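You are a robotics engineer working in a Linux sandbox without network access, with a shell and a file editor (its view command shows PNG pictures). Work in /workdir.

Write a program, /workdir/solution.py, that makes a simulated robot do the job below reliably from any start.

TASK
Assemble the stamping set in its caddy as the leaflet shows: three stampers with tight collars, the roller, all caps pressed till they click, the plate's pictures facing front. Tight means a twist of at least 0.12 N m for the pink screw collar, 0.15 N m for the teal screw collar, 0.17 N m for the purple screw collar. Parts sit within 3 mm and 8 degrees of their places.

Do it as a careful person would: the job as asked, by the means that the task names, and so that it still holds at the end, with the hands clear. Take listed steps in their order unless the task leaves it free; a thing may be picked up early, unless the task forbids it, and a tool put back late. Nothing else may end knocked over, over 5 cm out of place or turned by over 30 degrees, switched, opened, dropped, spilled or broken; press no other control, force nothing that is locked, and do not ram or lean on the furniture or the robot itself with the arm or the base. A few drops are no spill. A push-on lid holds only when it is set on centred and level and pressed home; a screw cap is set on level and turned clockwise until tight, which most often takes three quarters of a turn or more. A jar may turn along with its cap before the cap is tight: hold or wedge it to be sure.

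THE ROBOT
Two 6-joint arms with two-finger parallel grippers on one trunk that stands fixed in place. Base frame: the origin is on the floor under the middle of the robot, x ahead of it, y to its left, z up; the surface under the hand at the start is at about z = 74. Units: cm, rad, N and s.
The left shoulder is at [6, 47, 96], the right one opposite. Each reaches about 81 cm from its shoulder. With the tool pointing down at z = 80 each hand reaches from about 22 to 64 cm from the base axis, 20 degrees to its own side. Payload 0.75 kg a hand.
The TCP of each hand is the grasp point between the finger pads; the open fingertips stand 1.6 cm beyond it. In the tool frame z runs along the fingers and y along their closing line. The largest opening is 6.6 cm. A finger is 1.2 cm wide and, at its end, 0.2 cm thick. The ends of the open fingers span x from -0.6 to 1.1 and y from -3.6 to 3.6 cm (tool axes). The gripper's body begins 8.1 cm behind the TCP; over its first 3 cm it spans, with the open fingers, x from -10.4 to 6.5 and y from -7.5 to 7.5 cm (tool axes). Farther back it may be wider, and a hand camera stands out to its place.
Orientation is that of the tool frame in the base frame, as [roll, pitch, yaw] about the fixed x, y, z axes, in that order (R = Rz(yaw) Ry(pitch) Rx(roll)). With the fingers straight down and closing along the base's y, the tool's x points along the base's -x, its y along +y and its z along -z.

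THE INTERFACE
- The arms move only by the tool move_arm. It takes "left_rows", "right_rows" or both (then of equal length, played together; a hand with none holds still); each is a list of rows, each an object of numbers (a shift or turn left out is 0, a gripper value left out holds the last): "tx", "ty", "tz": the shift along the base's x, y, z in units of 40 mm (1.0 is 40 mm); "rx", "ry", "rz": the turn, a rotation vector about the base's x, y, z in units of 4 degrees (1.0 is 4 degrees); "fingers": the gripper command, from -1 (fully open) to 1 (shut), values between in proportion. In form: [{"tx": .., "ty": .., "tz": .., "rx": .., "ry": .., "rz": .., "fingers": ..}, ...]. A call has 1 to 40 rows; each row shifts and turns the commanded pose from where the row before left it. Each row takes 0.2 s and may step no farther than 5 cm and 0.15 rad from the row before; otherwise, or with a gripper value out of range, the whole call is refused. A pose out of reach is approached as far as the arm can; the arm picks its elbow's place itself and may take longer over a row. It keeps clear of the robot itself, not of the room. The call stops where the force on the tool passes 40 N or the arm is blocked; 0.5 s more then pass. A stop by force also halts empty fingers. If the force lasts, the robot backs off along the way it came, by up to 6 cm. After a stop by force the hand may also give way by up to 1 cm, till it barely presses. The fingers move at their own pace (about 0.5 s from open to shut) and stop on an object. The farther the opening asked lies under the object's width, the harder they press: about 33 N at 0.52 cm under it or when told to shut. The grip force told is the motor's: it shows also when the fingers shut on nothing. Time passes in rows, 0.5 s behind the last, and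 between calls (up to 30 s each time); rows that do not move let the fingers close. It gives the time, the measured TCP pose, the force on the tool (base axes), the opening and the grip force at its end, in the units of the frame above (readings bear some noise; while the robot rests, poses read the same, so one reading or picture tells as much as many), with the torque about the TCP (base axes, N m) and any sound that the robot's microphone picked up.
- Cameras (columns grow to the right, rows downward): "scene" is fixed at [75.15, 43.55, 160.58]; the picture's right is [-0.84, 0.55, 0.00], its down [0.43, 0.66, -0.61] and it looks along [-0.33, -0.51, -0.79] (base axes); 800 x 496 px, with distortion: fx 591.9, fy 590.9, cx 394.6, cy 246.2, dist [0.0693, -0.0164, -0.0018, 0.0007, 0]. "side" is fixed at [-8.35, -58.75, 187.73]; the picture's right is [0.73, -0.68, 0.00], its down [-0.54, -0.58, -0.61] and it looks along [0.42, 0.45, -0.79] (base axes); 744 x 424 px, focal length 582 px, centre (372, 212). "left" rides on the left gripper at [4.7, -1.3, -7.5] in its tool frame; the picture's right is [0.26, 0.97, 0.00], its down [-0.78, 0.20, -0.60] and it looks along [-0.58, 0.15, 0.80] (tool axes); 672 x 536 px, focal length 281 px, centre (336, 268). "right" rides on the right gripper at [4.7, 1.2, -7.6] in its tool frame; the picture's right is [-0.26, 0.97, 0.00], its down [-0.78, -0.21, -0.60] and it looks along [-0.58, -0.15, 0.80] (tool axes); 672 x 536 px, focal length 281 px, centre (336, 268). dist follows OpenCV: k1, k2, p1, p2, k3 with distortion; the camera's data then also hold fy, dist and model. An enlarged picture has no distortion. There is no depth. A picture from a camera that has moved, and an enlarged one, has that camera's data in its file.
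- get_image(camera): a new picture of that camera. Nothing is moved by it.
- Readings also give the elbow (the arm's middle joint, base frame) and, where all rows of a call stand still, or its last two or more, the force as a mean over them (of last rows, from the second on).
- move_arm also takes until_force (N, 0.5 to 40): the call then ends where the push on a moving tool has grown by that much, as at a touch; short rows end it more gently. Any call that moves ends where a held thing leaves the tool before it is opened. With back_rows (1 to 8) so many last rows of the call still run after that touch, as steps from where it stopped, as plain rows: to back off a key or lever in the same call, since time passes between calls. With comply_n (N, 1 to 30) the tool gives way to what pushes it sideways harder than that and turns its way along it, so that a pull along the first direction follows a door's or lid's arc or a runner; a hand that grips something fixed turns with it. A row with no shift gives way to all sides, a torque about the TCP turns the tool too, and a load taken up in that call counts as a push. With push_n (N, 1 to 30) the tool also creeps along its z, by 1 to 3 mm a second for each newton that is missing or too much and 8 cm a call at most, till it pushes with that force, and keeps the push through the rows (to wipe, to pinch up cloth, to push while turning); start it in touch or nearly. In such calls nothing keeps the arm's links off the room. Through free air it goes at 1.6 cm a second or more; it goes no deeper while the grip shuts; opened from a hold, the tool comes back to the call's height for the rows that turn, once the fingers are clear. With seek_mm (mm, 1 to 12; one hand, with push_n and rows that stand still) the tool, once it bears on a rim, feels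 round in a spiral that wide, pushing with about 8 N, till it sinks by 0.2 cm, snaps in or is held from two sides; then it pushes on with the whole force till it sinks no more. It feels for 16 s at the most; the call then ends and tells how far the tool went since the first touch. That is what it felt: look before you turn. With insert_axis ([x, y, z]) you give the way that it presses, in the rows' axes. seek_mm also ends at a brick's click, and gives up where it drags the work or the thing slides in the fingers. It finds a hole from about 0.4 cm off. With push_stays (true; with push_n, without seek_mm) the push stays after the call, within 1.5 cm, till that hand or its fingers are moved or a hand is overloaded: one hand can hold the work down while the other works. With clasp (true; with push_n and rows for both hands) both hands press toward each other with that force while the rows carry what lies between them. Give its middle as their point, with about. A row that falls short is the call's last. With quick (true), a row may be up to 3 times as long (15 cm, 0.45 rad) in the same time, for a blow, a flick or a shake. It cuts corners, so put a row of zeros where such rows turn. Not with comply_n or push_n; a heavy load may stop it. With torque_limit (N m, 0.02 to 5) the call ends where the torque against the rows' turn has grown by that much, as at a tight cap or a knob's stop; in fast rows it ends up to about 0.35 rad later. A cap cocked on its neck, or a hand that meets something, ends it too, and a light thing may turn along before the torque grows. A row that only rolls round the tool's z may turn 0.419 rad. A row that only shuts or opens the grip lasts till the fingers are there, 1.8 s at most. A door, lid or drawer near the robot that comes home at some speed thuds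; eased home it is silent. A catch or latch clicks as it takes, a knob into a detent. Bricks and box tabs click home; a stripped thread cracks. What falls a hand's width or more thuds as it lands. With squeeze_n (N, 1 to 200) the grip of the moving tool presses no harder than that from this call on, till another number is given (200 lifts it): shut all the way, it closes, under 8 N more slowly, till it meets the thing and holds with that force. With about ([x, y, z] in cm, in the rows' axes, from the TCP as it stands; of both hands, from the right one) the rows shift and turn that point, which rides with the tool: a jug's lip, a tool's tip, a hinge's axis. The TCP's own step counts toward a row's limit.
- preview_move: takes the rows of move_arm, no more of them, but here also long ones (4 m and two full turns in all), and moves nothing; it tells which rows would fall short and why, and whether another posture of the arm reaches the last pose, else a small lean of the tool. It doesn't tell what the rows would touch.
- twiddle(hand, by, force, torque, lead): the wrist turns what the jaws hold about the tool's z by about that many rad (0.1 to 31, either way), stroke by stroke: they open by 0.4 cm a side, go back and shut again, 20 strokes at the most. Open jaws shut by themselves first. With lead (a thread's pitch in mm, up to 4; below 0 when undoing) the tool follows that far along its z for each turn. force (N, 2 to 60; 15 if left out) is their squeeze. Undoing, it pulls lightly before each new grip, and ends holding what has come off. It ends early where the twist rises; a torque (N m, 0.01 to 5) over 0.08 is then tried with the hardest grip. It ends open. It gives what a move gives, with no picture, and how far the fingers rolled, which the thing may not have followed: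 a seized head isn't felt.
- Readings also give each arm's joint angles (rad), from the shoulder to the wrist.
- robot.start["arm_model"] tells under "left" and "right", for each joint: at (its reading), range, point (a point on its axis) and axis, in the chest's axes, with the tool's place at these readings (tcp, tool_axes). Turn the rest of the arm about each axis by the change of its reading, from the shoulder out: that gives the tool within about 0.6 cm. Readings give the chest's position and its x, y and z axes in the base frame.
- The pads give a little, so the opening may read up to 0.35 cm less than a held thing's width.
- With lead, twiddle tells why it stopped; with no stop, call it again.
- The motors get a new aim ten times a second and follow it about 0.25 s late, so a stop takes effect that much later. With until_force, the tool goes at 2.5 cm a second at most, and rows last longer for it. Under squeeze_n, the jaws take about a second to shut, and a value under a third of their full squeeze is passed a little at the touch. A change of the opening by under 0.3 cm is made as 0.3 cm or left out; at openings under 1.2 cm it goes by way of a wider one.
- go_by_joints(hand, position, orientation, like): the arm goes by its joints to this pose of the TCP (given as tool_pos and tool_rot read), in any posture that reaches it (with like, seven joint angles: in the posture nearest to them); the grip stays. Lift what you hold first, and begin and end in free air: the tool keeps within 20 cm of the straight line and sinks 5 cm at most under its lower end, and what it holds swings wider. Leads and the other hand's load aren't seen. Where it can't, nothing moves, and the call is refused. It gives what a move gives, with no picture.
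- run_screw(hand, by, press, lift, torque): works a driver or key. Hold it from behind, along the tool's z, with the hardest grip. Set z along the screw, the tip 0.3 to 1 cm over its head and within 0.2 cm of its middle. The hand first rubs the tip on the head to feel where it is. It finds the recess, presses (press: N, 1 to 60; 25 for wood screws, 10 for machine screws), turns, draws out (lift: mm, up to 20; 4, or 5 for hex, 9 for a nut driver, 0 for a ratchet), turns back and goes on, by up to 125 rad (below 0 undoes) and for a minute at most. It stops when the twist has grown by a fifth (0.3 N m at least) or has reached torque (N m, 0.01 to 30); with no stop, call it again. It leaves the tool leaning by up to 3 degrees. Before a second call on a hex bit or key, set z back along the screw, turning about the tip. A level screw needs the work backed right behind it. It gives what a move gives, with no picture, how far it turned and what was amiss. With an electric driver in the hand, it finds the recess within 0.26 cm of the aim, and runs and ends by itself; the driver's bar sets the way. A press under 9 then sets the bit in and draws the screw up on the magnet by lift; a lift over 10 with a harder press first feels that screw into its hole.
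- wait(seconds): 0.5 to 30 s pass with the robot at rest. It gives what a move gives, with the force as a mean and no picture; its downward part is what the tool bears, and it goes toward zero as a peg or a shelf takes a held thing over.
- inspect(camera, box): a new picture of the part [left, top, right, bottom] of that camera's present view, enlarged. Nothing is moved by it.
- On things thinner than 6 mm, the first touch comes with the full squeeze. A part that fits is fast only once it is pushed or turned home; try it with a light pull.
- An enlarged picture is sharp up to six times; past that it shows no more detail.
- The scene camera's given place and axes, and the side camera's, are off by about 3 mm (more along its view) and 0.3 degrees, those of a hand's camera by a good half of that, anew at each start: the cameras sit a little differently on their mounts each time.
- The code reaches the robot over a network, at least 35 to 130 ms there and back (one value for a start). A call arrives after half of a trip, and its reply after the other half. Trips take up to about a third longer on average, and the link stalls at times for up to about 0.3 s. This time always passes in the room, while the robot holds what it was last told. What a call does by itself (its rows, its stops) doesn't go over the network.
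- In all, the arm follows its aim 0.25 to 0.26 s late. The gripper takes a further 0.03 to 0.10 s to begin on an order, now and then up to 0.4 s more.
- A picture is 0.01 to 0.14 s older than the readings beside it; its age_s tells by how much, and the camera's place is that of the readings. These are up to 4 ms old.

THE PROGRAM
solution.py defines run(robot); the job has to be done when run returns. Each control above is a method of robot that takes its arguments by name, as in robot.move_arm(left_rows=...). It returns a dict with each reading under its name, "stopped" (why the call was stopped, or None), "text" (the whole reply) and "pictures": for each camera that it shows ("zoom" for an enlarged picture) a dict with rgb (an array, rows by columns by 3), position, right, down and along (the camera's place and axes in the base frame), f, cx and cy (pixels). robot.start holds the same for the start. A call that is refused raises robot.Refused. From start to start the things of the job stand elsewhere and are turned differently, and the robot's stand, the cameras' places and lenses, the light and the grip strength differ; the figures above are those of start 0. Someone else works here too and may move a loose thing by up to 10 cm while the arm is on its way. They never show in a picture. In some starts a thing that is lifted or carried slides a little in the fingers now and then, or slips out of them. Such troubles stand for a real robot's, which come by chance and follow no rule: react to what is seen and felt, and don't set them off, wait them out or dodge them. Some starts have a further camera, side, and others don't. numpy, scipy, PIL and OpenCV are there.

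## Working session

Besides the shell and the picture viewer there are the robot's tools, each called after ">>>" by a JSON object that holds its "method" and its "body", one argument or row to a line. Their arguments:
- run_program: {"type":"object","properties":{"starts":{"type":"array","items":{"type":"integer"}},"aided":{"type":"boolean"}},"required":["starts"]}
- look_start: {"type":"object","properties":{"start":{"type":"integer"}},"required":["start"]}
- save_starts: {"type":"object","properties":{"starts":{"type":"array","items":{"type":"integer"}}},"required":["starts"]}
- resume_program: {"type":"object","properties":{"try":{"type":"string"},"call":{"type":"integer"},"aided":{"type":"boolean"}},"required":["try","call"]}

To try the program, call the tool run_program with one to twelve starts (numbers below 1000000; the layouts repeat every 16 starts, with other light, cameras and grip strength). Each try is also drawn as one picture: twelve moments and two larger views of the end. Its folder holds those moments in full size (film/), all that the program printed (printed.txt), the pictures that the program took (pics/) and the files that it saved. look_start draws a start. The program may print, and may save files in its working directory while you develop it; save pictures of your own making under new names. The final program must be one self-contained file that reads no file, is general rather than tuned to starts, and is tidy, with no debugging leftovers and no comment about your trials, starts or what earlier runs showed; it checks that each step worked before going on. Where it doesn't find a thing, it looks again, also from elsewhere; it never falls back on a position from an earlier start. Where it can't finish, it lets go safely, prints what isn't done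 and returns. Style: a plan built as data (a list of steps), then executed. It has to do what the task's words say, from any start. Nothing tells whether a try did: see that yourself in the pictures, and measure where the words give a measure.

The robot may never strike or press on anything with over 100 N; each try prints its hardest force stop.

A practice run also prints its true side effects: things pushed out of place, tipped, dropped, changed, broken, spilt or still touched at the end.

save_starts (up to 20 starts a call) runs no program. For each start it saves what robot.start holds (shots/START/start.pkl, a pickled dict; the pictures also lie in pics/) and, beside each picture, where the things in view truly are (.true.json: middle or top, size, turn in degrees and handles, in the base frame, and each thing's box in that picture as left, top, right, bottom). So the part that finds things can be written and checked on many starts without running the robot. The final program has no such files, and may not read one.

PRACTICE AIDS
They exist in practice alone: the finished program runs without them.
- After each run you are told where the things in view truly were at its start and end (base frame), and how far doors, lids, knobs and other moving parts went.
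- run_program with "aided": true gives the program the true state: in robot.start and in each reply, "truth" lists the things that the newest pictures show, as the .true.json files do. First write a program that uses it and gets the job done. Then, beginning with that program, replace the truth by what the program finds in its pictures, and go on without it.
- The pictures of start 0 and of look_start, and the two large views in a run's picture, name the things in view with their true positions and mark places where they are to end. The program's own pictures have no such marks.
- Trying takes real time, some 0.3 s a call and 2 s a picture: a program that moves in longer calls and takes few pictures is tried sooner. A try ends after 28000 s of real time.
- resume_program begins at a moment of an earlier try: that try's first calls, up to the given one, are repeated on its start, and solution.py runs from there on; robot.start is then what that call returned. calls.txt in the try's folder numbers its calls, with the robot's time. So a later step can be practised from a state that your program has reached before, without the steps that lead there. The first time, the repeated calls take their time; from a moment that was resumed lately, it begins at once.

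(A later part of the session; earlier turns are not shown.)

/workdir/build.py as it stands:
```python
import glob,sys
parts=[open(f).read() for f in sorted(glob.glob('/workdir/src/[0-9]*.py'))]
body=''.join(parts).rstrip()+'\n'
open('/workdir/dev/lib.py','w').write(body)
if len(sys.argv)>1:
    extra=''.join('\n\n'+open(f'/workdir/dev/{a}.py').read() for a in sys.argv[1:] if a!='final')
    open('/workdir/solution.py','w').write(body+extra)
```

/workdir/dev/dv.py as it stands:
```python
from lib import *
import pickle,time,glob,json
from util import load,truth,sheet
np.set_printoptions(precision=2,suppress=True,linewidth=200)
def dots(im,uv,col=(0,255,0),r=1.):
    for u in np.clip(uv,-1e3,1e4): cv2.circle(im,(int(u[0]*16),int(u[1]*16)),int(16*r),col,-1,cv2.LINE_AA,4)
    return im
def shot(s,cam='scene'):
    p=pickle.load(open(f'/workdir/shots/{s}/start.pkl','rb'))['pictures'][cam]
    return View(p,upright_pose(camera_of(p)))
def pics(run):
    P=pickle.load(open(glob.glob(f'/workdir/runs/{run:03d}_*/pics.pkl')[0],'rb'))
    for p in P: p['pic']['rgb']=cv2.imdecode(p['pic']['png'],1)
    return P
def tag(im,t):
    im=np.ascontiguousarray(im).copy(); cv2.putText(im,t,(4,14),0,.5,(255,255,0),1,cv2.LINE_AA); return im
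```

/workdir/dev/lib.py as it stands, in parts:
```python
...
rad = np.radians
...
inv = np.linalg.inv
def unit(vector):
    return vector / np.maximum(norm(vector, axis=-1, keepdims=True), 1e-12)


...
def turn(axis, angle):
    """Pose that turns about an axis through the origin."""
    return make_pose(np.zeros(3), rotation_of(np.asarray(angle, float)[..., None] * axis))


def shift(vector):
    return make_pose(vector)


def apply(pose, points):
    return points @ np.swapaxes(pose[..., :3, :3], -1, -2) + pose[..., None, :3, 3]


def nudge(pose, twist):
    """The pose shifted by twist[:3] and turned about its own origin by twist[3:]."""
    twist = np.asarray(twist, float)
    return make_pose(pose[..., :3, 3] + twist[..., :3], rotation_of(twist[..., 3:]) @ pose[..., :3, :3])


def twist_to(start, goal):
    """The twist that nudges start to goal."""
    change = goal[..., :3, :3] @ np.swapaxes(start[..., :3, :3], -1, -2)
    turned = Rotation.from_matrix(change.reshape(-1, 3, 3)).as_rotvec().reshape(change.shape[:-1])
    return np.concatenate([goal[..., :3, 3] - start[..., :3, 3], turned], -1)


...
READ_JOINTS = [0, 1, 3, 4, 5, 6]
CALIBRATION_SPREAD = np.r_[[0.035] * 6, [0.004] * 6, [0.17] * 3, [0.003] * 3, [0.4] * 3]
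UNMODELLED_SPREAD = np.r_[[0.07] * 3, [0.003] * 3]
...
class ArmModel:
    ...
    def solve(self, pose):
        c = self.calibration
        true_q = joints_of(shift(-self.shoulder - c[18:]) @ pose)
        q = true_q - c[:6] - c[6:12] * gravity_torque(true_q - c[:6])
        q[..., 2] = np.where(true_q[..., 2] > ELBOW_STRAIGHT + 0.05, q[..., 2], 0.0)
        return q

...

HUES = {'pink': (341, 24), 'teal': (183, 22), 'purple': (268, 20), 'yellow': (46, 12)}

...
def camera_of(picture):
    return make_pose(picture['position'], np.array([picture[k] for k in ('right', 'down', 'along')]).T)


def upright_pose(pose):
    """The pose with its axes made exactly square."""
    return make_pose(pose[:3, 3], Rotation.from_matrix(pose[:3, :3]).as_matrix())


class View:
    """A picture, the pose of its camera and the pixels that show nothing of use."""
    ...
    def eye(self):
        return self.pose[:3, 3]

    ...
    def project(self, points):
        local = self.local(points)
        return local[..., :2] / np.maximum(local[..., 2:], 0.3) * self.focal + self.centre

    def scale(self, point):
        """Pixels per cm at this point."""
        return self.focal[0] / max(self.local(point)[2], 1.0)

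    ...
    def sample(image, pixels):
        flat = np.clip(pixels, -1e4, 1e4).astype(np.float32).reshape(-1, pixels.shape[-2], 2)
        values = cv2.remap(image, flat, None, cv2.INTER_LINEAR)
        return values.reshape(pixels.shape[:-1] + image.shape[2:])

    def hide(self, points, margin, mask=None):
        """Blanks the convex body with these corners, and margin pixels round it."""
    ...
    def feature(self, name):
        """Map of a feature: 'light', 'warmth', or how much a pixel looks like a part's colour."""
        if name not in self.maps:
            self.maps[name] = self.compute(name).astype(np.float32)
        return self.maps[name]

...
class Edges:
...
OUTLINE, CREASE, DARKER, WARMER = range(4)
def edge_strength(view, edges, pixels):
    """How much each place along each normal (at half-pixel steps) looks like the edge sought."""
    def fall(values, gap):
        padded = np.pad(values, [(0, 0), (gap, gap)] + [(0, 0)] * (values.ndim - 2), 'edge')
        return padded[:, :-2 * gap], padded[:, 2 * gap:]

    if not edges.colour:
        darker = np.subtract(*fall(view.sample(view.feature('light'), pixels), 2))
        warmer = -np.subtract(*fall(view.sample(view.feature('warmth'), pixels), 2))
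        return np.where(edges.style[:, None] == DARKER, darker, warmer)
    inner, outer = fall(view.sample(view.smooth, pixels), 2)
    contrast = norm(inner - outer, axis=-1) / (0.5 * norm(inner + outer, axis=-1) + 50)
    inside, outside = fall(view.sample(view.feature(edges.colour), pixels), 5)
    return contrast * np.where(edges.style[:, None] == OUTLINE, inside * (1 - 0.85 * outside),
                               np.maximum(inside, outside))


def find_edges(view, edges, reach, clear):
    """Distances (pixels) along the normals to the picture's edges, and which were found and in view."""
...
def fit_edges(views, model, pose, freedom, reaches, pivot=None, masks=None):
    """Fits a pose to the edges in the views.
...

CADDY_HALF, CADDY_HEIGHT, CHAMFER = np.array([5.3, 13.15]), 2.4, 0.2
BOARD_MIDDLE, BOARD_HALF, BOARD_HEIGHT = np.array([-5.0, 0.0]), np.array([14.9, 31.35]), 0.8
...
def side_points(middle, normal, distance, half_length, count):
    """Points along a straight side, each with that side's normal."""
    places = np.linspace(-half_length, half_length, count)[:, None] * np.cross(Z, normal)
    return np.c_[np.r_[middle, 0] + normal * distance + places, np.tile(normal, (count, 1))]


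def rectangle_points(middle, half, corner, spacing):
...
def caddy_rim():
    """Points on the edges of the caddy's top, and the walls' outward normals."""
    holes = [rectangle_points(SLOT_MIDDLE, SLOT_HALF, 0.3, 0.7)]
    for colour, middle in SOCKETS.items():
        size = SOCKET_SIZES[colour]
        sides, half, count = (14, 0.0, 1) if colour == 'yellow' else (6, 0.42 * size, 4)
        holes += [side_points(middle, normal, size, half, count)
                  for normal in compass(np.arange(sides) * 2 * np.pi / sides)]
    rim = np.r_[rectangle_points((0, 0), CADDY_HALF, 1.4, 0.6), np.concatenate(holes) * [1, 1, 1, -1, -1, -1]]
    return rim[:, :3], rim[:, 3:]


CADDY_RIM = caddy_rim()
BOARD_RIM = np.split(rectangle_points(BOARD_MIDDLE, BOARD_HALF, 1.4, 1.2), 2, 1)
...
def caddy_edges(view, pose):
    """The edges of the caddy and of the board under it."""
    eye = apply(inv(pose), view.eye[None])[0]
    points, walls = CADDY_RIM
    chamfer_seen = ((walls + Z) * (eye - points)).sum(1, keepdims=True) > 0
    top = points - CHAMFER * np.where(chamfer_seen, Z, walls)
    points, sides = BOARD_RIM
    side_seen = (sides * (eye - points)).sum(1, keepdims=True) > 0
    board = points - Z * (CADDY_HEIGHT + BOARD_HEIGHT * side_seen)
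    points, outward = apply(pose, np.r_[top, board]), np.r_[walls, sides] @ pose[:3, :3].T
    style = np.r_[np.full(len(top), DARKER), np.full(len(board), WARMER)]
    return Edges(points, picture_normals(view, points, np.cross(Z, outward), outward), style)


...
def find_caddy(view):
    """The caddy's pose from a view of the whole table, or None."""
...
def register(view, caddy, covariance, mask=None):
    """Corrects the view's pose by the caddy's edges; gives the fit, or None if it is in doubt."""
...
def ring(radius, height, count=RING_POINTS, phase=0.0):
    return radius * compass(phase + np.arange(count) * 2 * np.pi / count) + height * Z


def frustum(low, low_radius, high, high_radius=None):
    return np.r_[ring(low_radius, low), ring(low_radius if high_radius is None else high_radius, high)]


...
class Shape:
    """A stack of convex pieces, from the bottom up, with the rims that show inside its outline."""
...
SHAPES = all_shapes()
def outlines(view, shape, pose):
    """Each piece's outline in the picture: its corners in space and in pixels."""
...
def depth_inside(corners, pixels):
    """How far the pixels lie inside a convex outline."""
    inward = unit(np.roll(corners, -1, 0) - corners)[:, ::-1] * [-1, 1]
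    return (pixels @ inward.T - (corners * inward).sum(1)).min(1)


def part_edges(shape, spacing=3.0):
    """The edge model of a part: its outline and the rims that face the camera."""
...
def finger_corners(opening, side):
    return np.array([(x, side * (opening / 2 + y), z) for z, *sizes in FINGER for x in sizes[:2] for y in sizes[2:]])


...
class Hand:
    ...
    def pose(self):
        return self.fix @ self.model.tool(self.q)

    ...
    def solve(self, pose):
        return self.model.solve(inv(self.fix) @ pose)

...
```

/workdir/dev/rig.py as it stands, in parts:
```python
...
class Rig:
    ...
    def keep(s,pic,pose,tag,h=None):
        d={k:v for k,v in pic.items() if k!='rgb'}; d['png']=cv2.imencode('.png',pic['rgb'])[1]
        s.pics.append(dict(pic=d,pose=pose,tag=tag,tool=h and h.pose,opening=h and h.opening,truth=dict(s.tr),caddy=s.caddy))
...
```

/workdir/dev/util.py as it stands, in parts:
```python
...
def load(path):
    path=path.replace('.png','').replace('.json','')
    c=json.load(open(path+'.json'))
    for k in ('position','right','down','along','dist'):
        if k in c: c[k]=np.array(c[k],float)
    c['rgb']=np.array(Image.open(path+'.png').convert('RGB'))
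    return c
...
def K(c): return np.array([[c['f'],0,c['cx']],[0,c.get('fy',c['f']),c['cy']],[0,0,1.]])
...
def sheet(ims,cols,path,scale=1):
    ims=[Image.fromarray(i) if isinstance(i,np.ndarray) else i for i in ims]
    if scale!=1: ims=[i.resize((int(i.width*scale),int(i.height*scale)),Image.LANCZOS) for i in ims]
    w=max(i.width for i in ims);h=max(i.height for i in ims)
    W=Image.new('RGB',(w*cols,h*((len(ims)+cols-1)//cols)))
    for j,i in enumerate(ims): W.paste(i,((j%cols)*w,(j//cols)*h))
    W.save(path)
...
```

View /workdir/tmp/a.png

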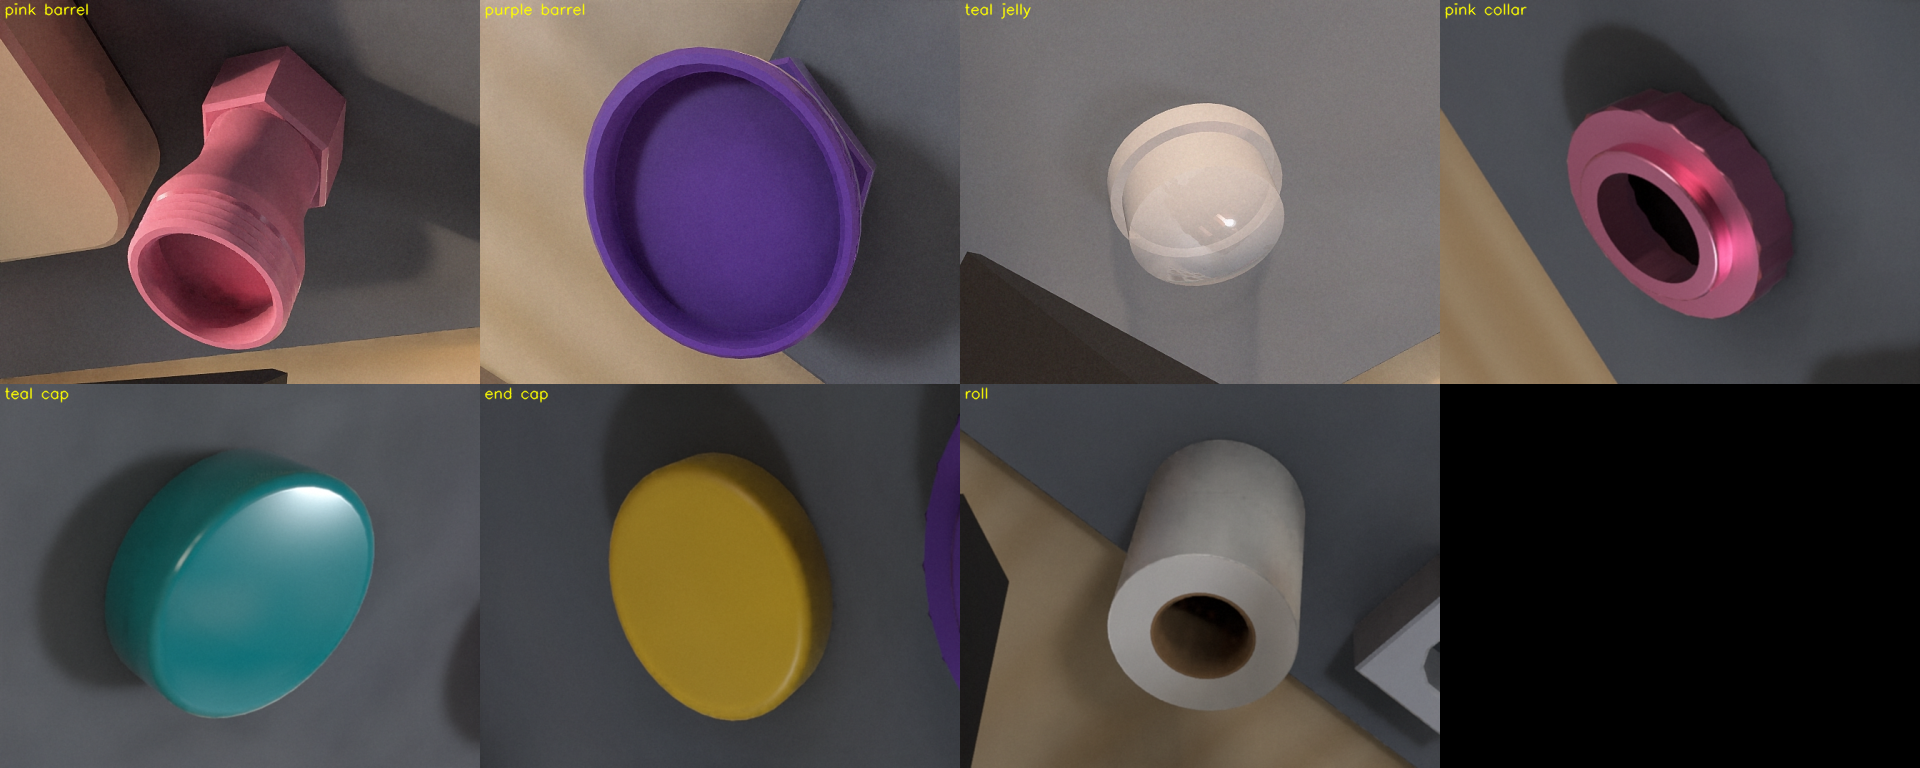

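```bash
cd /workdir; python - <<'E'
p='/workdir/src/30_view.py'; t=open(p).read()
t=t.replace("""    inside, outside = fall(view.sample(view.feature(edges.colour), pixels), 5)
    return contrast * np.where(edges.style[:, None] == OUTLINE, inside * (1 - 0.85 * outside),
                               np.maximum(inside, outside))
""","""    on_outline = edges.style[:, None] == OUTLINE
    if edges.colour == 'pale':
        bluer = (inner - outer)[..., 2] / (0.5 * (inner + outer)[..., 2] + 30)
        greyer = -np.subtract(*fall(view.sample(view.feature('hsv')[..., 1].copy(), pixels), 2))
        return np.where(on_outline, 1.5 * (np.maximum(bluer, 0) + np.maximum(greyer, 0)), contrast)
    inside, outside = fall(view.sample(view.feature(edges.colour), pixels), 5)
    return contrast * np.where(on_outline, inside * (1 - 0.85 * outside), np.maximum(inside, outside))
""")
t=t.replace("HUES = {'pink': (341, 24)","HUES = {'pink': (343, 22)")
open(p,'w').write(t)
p='/workdir/src/20_arm.py'; t=open(p).read()
t=t.replace("np.r_[[0.035] * 6, [0.004] * 6, [0.17] * 3, [0.003] * 3, [0.4] * 3]","np.r_[0.02, 0.02, 0.02, 0.06, 0.03, 0.07, [0.004] * 6, [0.17] * 3, [0.003] * 3, 0.6, 0.6, 0.4]")
open(p,'w').write(t)
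E
python build.py; cd dev; cat > shp.py <<'E'
from dv import *
import lib
from scipy.optimize import least_squares
NAMES={'pink stamper barrel':'pink barrel','teal stamper barrel':'teal barrel','purple stamper barrel':'purple barrel','small jelly head':'pink jelly','medium jelly head':'teal jelly','large jelly head':'purple jelly','pink screw collar':'pink collar','teal screw collar':'teal collar','purple screw collar':'purple collar','pink dust cap':'pink cap','teal dust cap':'teal cap','purple dust cap':'purple cap','roller handle':'handle','refill roll':'roll','yellow end cap':'end cap','winter picture plate':'plate'}
def tpose(n,t): return shift(np.array(t['centre'])-SHAPES[n].middle)@turn(Z,rad(t['yaw']+30*('barrel' in n)+90*(n=='plate')))
def cases():
    out=[]
    for p in pics(13):
        if p['tag'] in SHAPES: n=p['tag']; out.append((n,View(p['pic'],p['pose']),tpose(n,p['truth'][n]),'hand'))
    for s in (10,11,6,15):
        for (cam,name),(t,pic) in pickle.load(open(f'../runs/007_start{s}/zooms.pkl','rb')).items():
            if name in NAMES and t['tilt']<3: n=NAMES[name]; out.append((n,View(pic,upright_pose(camera_of(pic))),tpose(n,t),cam))
    return out
def freedom(v,T,lat,depth,tilt,yaw):
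    a=unit(T[:3,3]-v.eye); b=unit(np.cross(a,Z)); F=np.zeros((6,6)); F[:3,:3]=np.c_[b*lat,np.cross(a,b)*lat,a*depth]; F[3:,3:]=np.diag([tilt,tilt,yaw]); return F
def overlay(v,shape,T,size=300):
    e=part_edges(shape)(v,T); uv=v.project(e.points); im=v.rgb.copy(); off,found,inv_=find_edges(v,e,3,v.clear)
    lo,hi=uv.min(0),uv.max(0); m=(lo+hi)/2; r=(hi-lo).max()*.6; k=size/2/r
    im=cv2.warpAffine(im,np.array([[k,0,size/2-k*m[0]],[0,k,size/2-k*m[1]]]),(size,size),flags=cv2.INTER_CUBIC); u=(uv-m)*k+size/2
    dots(im,u[found],(0,255,0),.7); dots(im,u[~found&inv_],(255,0,0),.7); return im
def fitted():
    R=[]
    for n,v,T,cam in cases():
        if n=='plate': continue
        sh=SHAPES[n]; sc=v.scale(T[:3,3]); hand=cam=='hand'
        if not hand:
            ev=v.feature(sh.colour) if sh.colour!='pale' else np.log(v.smooth[...,2]+20)
            m=np.zeros(ev.shape,np.uint8)
            for _,px in outlines(v,sh,T): cv2.fillConvexPoly(m,px.round().astype(np.int32),1)
            big=cv2.dilate(m,np.ones((13,13))); K=m/m.sum()-(big-m)/(big-m).sum(); ys,xs=np.nonzero(big); r=int(sc*1.3)
            P=cv2.copyMakeBorder(ev,r,r,r,r,cv2.BORDER_REPLICATE)[ys.min():ys.max()+2*r+1,xs.min():xs.max()+2*r+1]
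            S=cv2.matchTemplate(P,K[ys.min():ys.max()+1,xs.min():xs.max()+1].astype(np.float32),cv2.TM_CCORR); j=np.unravel_index(S.argmax(),S.shape)
            T=shift(v.pose[:3,:2]@(np.array(j[::-1])-r)/sc)@T
        F=freedom(v,T,.3,.06 if hand else .3,.003,.03)
        f=fit_edges([v],part_edges(sh),T,F,(.3*sc,.2*sc,.12*sc,.08*sc,3,3) if hand else (6,4,3,3)); R.append((n,v,T,cam,f))
    return R
if __name__=='__main__':
    R=fitted()
    for n,v,T,cam,f in R:
        if cam=='hand': print(n,'%.2f'%f.support,twist_to(T,f.pose)[:3],'%.1f'%np.degrees(twist_to(T,f.pose)[5]))
    sheet([tag(overlay(v,SHAPES[n],f.pose),n+' %.2f'%f.support) for n,v,T,cam,f in sorted(R,key=lambda r:r[0].split()[-1]) if cam=='hand'][:30],6,'../tmp/a.png')
E
python shp.py
```

```text
purple jelly 0.69 [ 0.04 -0.09  0.03] 0.1
pink jelly 0.86 [-0.01 -0.11  0.07] -0.1
teal jelly 0.63 [-0.04 -0.09  0.01] -0.0
purple jelly 0.56 [-0.05 -0.11  0.04] -0.1
pink barrel 0.70 [ 0.03 -0.07  0.01] 0.4
teal jelly 0.85 [ 0.06 -0.07  0.1 ] -0.0
purple jelly 0.61 [0.03 0.07 0.09] -0.0
purple cap 0.47 [-0.   -0.01  0.05] 0.2
purple barrel 0.88 [ 0.02 -0.21  0.2 ] -0.4
purple jelly 0.68 [-0.07 -0.28  0.11] -0.4
pink barrel 0.71 [ 0.01 -0.09 -0.01] -0.0
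purple jelly 0.61 [0.08 0.03 0.03] 0.1
pink barrel 0.65 [ 0.01 -0.07 -0.02] 1.1
pink barrel 0.65 [ 0.01 -0.08  0.03] 1.2
pink cap 0.81 [0.07 0.15 0.08] 0.1
teal collar 0.40 [0.06 0.11 0.05] 0.1
purple collar 0.35 [0.08 0.06 0.07] -0.2
pink cap 0.65 [ 0.02  0.06 -0.09] -0.1
teal collar 0.28 [ 0.    0.07 -0.01] -0.1
roll 0.65 [0.01 0.14 0.09] 0.2
end cap 0.41 [0.09 0.09 0.01] 0.0
pink collar 0.41 [0.02 0.11 0.05] -0.0
end cap 0.50 [0.02 0.06 0.04] 0.1
pink cap 1.00 [0.08 0.12 0.21] 0.4
purple collar 0.29 [0.11 0.12 0.14] 0.2
pink cap 0.74 [ 0.02  0.08 -0.03] 0.1
teal collar 0.32 [0.05 0.08 0.01] 0.0
teal cap 0.76 [ 0.08  0.03 -0.01] -0.2
pink collar 0.37 [0.01 0.1  0.03] -0.1
```

View /workdir/tmp/a.png

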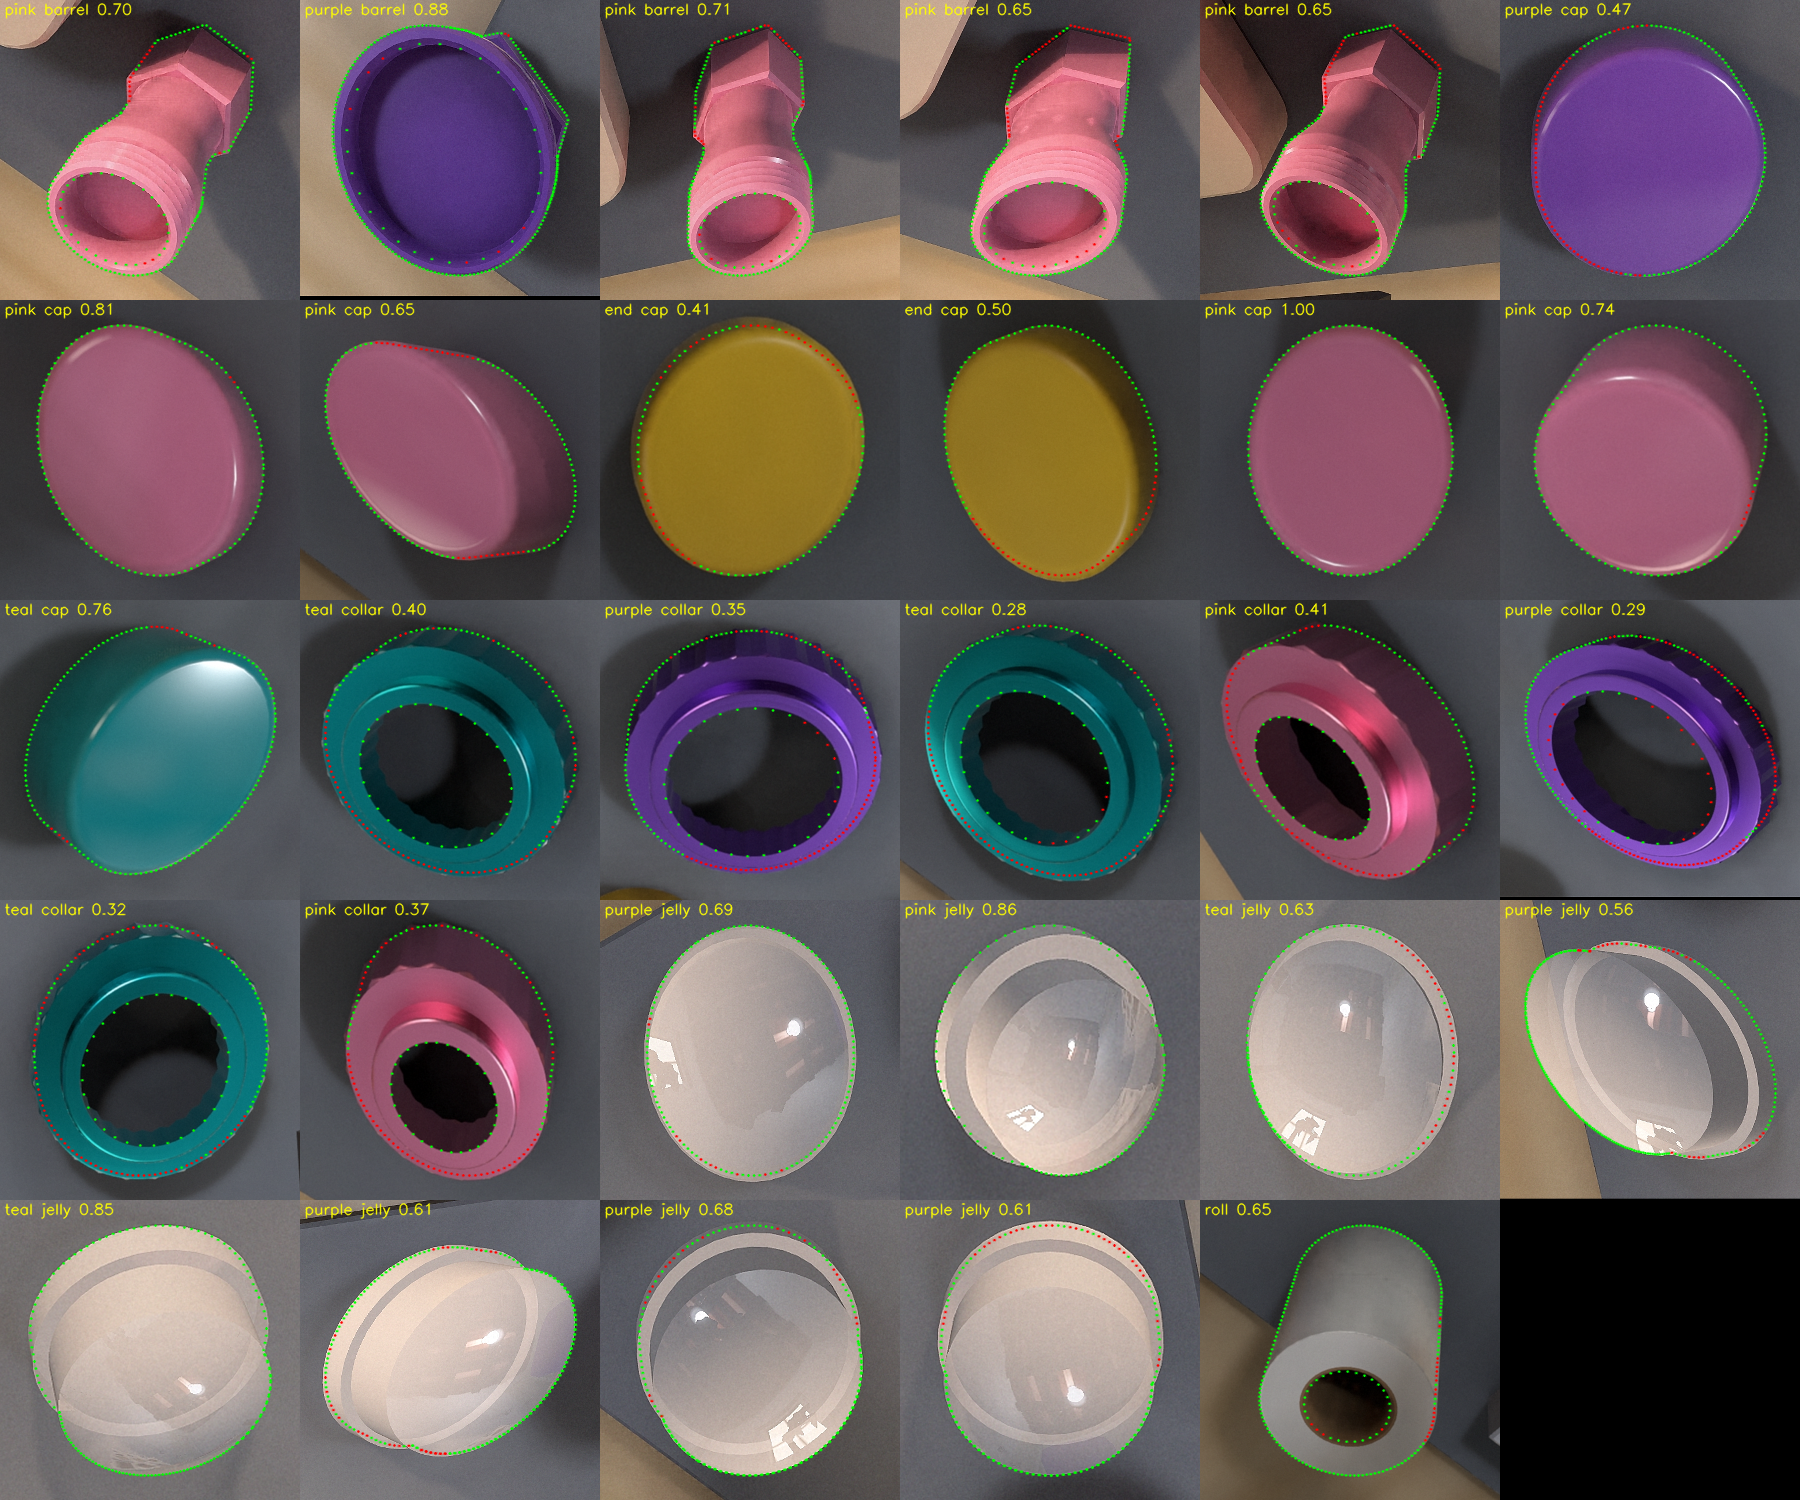

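```bash
cd /workdir/dev; cat > shp2.py <<'E'
from shp import *
K={'pink':0,'teal':1,'purple':2}
def barrel(x,k):
    d,ap,fh,wr,wz,fz,R,H,bore=x; o=d*k; c=(ap+o)/np.cos(np.pi/6)
    return Shape('barrel','',[np.r_[ring(c,0,6,np.pi/6),ring(c,fh,6,np.pi/6)],frustum(fh,wr+o,wz),frustum(wz,wr+o,fz,R+o),frustum(fz,R+o,H)],[(H,bore+o,1)],[])
def jelly(x,k):
    d,R,fh,r,bz,H=x; o=d*k; b=r+o
    return Shape('jelly','',[frustum(0,R+o,fh),frustum(fh,b,bz),frustum(bz,b,bz+.55*(H-bz),.67*b),frustum(bz+.55*(H-bz),.67*b,H,.1*b)],[(fh,R+o,1),(fh,b,1)],[])
def collar(x,k):
    d,R,sh,r,H,bore,Rt=x; o=d*k
    return Shape('collar','',[frustum(0,R+o,sh,Rt+o),frustum(sh,r+o,H)],[(H,bore+o,1)],[])
def cap(x,k):
    d,R,H,c=x; o=d*k
    return Shape('cap','',[np.r_[frustum(0,R+o,H-c),ring(R+o-c,H)]],[],[])
def roll(x,k): return Shape('roll','',[frustum(0,x[0],x[1])],[(x[1],x[2],1)],[])
def handle(x,k): return Shape('handle','',[frustum(0,x[0],x[1]),frustum(x[1],x[2],x[3]),frustum(x[3],x[4],x[5]),frustum(x[5],x[6],x[7])],[],[])
FAM={'barrel':(barrel,[.4,1.07,1.6,1.0,2.8,4.0,1.29,5.2,1.1]),'jelly':(jelly,[.4,1.0,.85,.8,2.1,2.5]),'collar':(collar,[.4,1.62,1.05,1.1,1.6,.83,1.62]),'cap':(cap,[.4,1.43,1.95,.08]),'end cap':(cap,[.4,1.48,1.2,.08]),'roll':(roll,[1.77,4.8,.9]),'handle':(handle,[.87,5,1.87,5.35,.8,10.35,.4,11.6])}
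R=fitted()
for fam,(mk,x0) in FAM.items():
    C=[[n,v,T,cam,f.pose] for n,v,T,cam,f in R if (n==fam or (n.endswith(fam) and n!='end cap')) and f.support>.25]; x0=np.array(x0,float); x=x0.copy()
    def shape(x,n): s=mk(x,K.get(n.split()[0],0)); s.colour=SHAPES[n].colour; return s
    for it,rch in enumerate((.08,.05,.04,.03)):
        A=np.diag(np.full(len(x),1/.1**2)); b=A@(x0-x); rms=[]
        for c in C:
            n,v,T,cam,P=c; sc=v.scale(T[:3,3]); hand=cam=='hand'; F=freedom(v,T,.3,.1 if hand else .3,.003,.03); r=max(rch*sc,2.5); sh=shape(x,n)
            P=c[4]=fit_edges([v],part_edges(sh),T if not hand and 0 else P,F*[1,1,.01,.01,.01,1],(r,r)).pose
            e=part_edges(sh)(v,P); off,found,_=find_edges(v,e,r,v.clear); px=(v.project(e.points)+off[:,None]*e.normals)[found]; st=e.style[found]
            def rims(sh,P): return [cv2.convexHull(v.project(apply(P,ring(q,h,64))).astype(np.float32))[:,0].astype(float) for h,q,_ in sh.rims]
            which=np.argmin(np.abs([depth_inside(h,px) for h in rims(sh,P)]),0) if sh.rims else None
            def res(sh,P):
                o=np.max([depth_inside(h,px) for _,h in outlines(v,sh,P)],0)
                if sh.rims: o=np.where(st==OUTLINE,o,np.array([depth_inside(h,px) for h in rims(sh,P)])[which,np.arange(len(px))])
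                return o/sc
            r0=res(sh,P); Js=np.array([(res(shape(x+1e-3*d,n),P)-r0)/1e-3 for d in np.eye(len(x))]).T; Jp=np.array([(res(sh,nudge(P,F[:,i]*.01))-r0)/.01 for i in range(6)]).T
            z0=np.linalg.solve(F,twist_to(T,P)); w=1/(1+(r0/(.4*r/sc))**2)**2/(.015**2)*30/max(len(r0),30); rms.append(np.median(np.abs(r0)))
            Hpp=Jp.T@(Jp*w[:,None])+np.eye(6); Hsp=Js.T@(Jp*w[:,None]); gp=-Jp.T@(w*r0)-z0*[0,0,1,1,1,0]
            A+=Js.T@(Js*w[:,None])-Hsp@np.linalg.solve(Hpp,Hsp.T); b+=-Js.T@(w*r0)-Hsp@np.linalg.solve(Hpp,gp); c.append((Hpp,Hsp,gp,F))
        dx=np.linalg.solve(A,b); x=x+dx
        for c in C: Hpp,Hsp,gp,F=c.pop(); c[4]=nudge(c[4],F@np.linalg.solve(Hpp,gp-Hsp.T@dx))
    np.set_printoptions(precision=3); print(fam,len(C),x,'+-',np.sqrt(np.diag(inv(A))),'med res %.3f'%np.median(rms))
    print('    hand depth errs',np.array([twist_to(c[2],c[4])[:3]@unit(c[2][:3,3]-c[1].eye) for c in C if c[3]=='hand']))
E
python shp2.py
```

```text
barrel 18 [0.399 1.098 1.504 0.988 2.719 3.852 1.294 5.02  1.102] +- [0.002 0.003 0.017 0.009 0.043 0.017 0.002 0.009 0.003] med res 0.010
    hand depth errs [-0.086 -0.249 -0.1   -0.058 -0.08 ]
jelly 30 [0.402 1.005 0.711 0.799 2.003 2.482] +- [0.001 0.002 0.005 0.002 0.005 0.036] med res 0.004
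    hand depth errs [-0.149 -0.102 -0.07  -0.059 -0.134 -0.222 -0.167 -0.22 ]
collar 26 [0.402 1.617 1.1   1.114 1.559 0.824 1.612] +- [0.002 0.003 0.006 0.006 0.005 0.002 0.003] med res 0.008
    hand depth errs [-0.025  0.001 -0.043  0.008  0.021 -0.006 -0.026]
cap 29 [0.397 1.458 1.94  0.133] +- [0.002 0.002 0.022 0.023] med res 0.006
    hand depth errs [-0.167 -0.033 -0.089 -0.037 -0.05  -0.01 ]
end cap 10 [0.4   1.491 1.202 0.135] +- [0.1   0.002 0.043 0.045] med res 0.004
    hand depth errs [-0.11  -0.011]
roll 8 [1.804 4.755 0.953] +- [0.002 0.008 0.004] med res 0.006
    hand depth errs [-0.073]
handle 5 [ 0.892  5.146  1.896  5.469  0.793 10.465  0.381 11.52 ] +- [0.003 0.028 0.005 0.028 0.003 0.034 0.011 0.078] med res 0.012
    hand depth errs []
```

```bash
cd /workdir; python - <<'E'
p='/workdir/src/35_caddy.py'; t=open(p).read()
t=t.replace("""    rim = np.r_[rectangle_points((0, 0), CADDY_HALF, 1.4, 0.6), np.concatenate(holes) * [1, 1, 1, -1, -1, -1]]
    return rim[:, :3], rim[:, 3:]
""","""    outside, holes = rectangle_points((0, 0), CADDY_HALF, 1.4, 0.6), np.concatenate(holes) * [1, 1, 1, -1, -1, -1]
    rim = np.r_[outside, holes]
    return rim[:, :3], rim[:, 3:], np.repeat(CHAMFERS, [len(outside), len(holes)])[:, None]
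""")
t=t.replace("CADDY_HALF, CADDY_HEIGHT, CHAMFER = np.array([5.3, 13.15]), 2.4, 0.2","CADDY_HALF, CADDY_HEIGHT, CHAMFERS = np.array([5.3, 13.15]), 2.4, (0.2, 0.2)")
t=t.replace("points, walls = CADDY_RIM","points, walls, chamfers = CADDY_RIM").replace("top = points - CHAMFER * np.where","top = points - chamfers * np.where")
open(p,'w').write(t)
E
python build.py; cd dev; cat > cad.py <<'E'
from dv import *
import lib
np.set_printoptions(precision=3)
x0=np.array([5.3,13.15,2.4,.2,.2,-5,0,14.9,31.35,.8,-1.9,10.23,3.865,-3.295,-10.26,1.1,.895,3.68,.51,.14,3.03,0,0,0]); nm='hx hy H ch1 ch2 bx by bhx bhy bH sx y0 y1 y2 y3 hex rnd tx ty tw tl ox oy oz'.split()
_rp=lib.rectangle_points; cnt={}
def rp(middle,half,corner,spacing):
    sides=[]
    for axis,sign in itertools.product((0,1),(-1,1)):
        length=half[1-axis]-corner
        if length>0: sides.append(side_points(middle,sign*np.eye(3)[axis],half[axis],length,cnt.setdefault((axis,spacing),int(2*length/spacing)+2)))
    return np.concatenate(sides)
lib.rectangle_points=rp
def geom(x):
    lib.CADDY_HALF=x[:2]; lib.SOCKETS={c:(x[10],x[11+i]) for i,c in enumerate(('pink','teal','purple','yellow'))}; lib.SOCKET_SIZES=dict(pink=x[15],teal=x[15]+.4,purple=x[15]+.8,yellow=x[16]); lib.SLOT_MIDDLE=x[17:19]; lib.SLOT_HALF=x[19:21]; lib.CHAMFERS=x[3:5]
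    return dict(CADDY_RIM=lib.caddy_rim(),BOARD_RIM=np.split(rp(x[5:7],x[7:9],1.4,1.2),2,1),CADDY_HEIGHT=x[2],BOARD_HEIGHT=x[9])
def use(g): lib.__dict__.update(g)
V=[]
for s in range(16):
    for cam in('scene','side'):
        v=shot(s,cam); c=find_caddy(v)
        if c is None: continue
        c=shift(np.r_[np.round((c[:2,3]-[53.5,-2])/5)*5+[53.5,-2],77.2]); P=v.pose
        if register(v,c,np.diag([.4,.4,.4,.006,.006,.006])**2): V.append((v,c,P,np.diag([.35,.35,.35,.005,.005,.005]),1))
for run in(10,12,13):
    for p in pics(run):
        if p['tool'] is not None and p['tag'] in('cal','st','touch') or p['tag'].startswith(('pre ','hover')):
            v=View(p['pic'],p['pose'])
            for sg in(-1,1): v.hide(apply(p['tool'],finger_corners(p['opening'],sg)),6)
            V.append((v,p['caddy'],p['pose'],np.diag([.5,.5,.5,.02,.02,.02]),0))
print(len(V)); x=x0.copy()
for it in range(5):
    G=[geom(x+1e-3*d) for d in np.eye(len(x)+1,len(x),-1)]; A=np.diag(np.full(len(x),1/.3**2)); b=A@(x0-x); keep=[]; R=[]
    for v,c,P,F,fixed in V:
        use(G[0]); e=caddy_edges(v,c); off,found,_=find_edges(v,e,3 if it<2 else 2,v.clear); n=e.normals[found]; u0=v.project(e.points[found]); r=off[found]
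        Js=[]
        for g in G[1:]: use(g); Js.append(((v.project(caddy_edges(v,c).points[found])-u0)*n).sum(1)/1e-3)
        Js=np.array(Js).T; Js[np.abs(Js)>300]=0; Jp=[]; T=v.pose
        for d in np.eye(6): v.pose=nudge(T,d*1e-4); Jp.append(((v.project(e.points[found])-u0)*n).sum(1)/1e-4)
        v.pose=T; Jp=np.array(Jp).T; w=1/(1+(r/.7)**2)**2; R.append(np.median(np.abs(r)) if len(r) else 0)
        O=np.zeros((6,len(x))); O[:3,-3:]=np.eye(3)*fixed; Fi=inv(F); z=Fi@(twist_to(P,T)+O@x)
        Js=np.r_[Js,Fi@O]; Jp=np.r_[Jp,Fi]; r=np.r_[r,-z]; w=np.r_[w,np.ones(6)]
        Hpp=Jp.T@(Jp*w[:,None]); Hsp=Js.T@(Jp*w[:,None]); gp=Jp.T@(w*r)
        A+=Js.T@(Js*w[:,None])-Hsp@np.linalg.solve(Hpp,Hsp.T); b+=Js.T@(w*r)-Hsp@np.linalg.solve(Hpp,gp); keep.append((Hpp,Hsp,gp))
    dx=np.linalg.solve(A,b); x=x+dx
    for (v,*_),(Hpp,Hsp,gp) in zip(V,keep): v.pose=nudge(v.pose,np.linalg.solve(Hpp,gp-Hsp.T@dx))
    print(it,np.median(R))
print(', '.join('%s %.3f(%.0f)'%(a,b,c*1e3) for a,b,c in zip(nm,x,np.sqrt(np.diag(inv(A))))))
E
python cad.py
```

```text
81
0 0.21885263919830322
1 0.1728486865758896
2 0.16241265833377838
3 0.1558002606034279
4 0.163761168718338
hx 5.315(6), hy 13.209(15), H 2.386(21), ch1 0.232(21), ch2 0.231(19), bx -4.992(8), by 0.009(10), bhx 14.908(19), bhy 31.395(38), bH 0.376(42), sx -1.905(4), y0 10.287(13), y1 3.891(8), y2 -3.300(8), y3 -10.296(14), hex 1.110(2), rnd 0.882(4), tx 3.694(7), ty 0.510(300), tw 0.148(4), tl 3.030(300), ox 0.005(77), oy 0.041(90), oz 0.049(120)
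```

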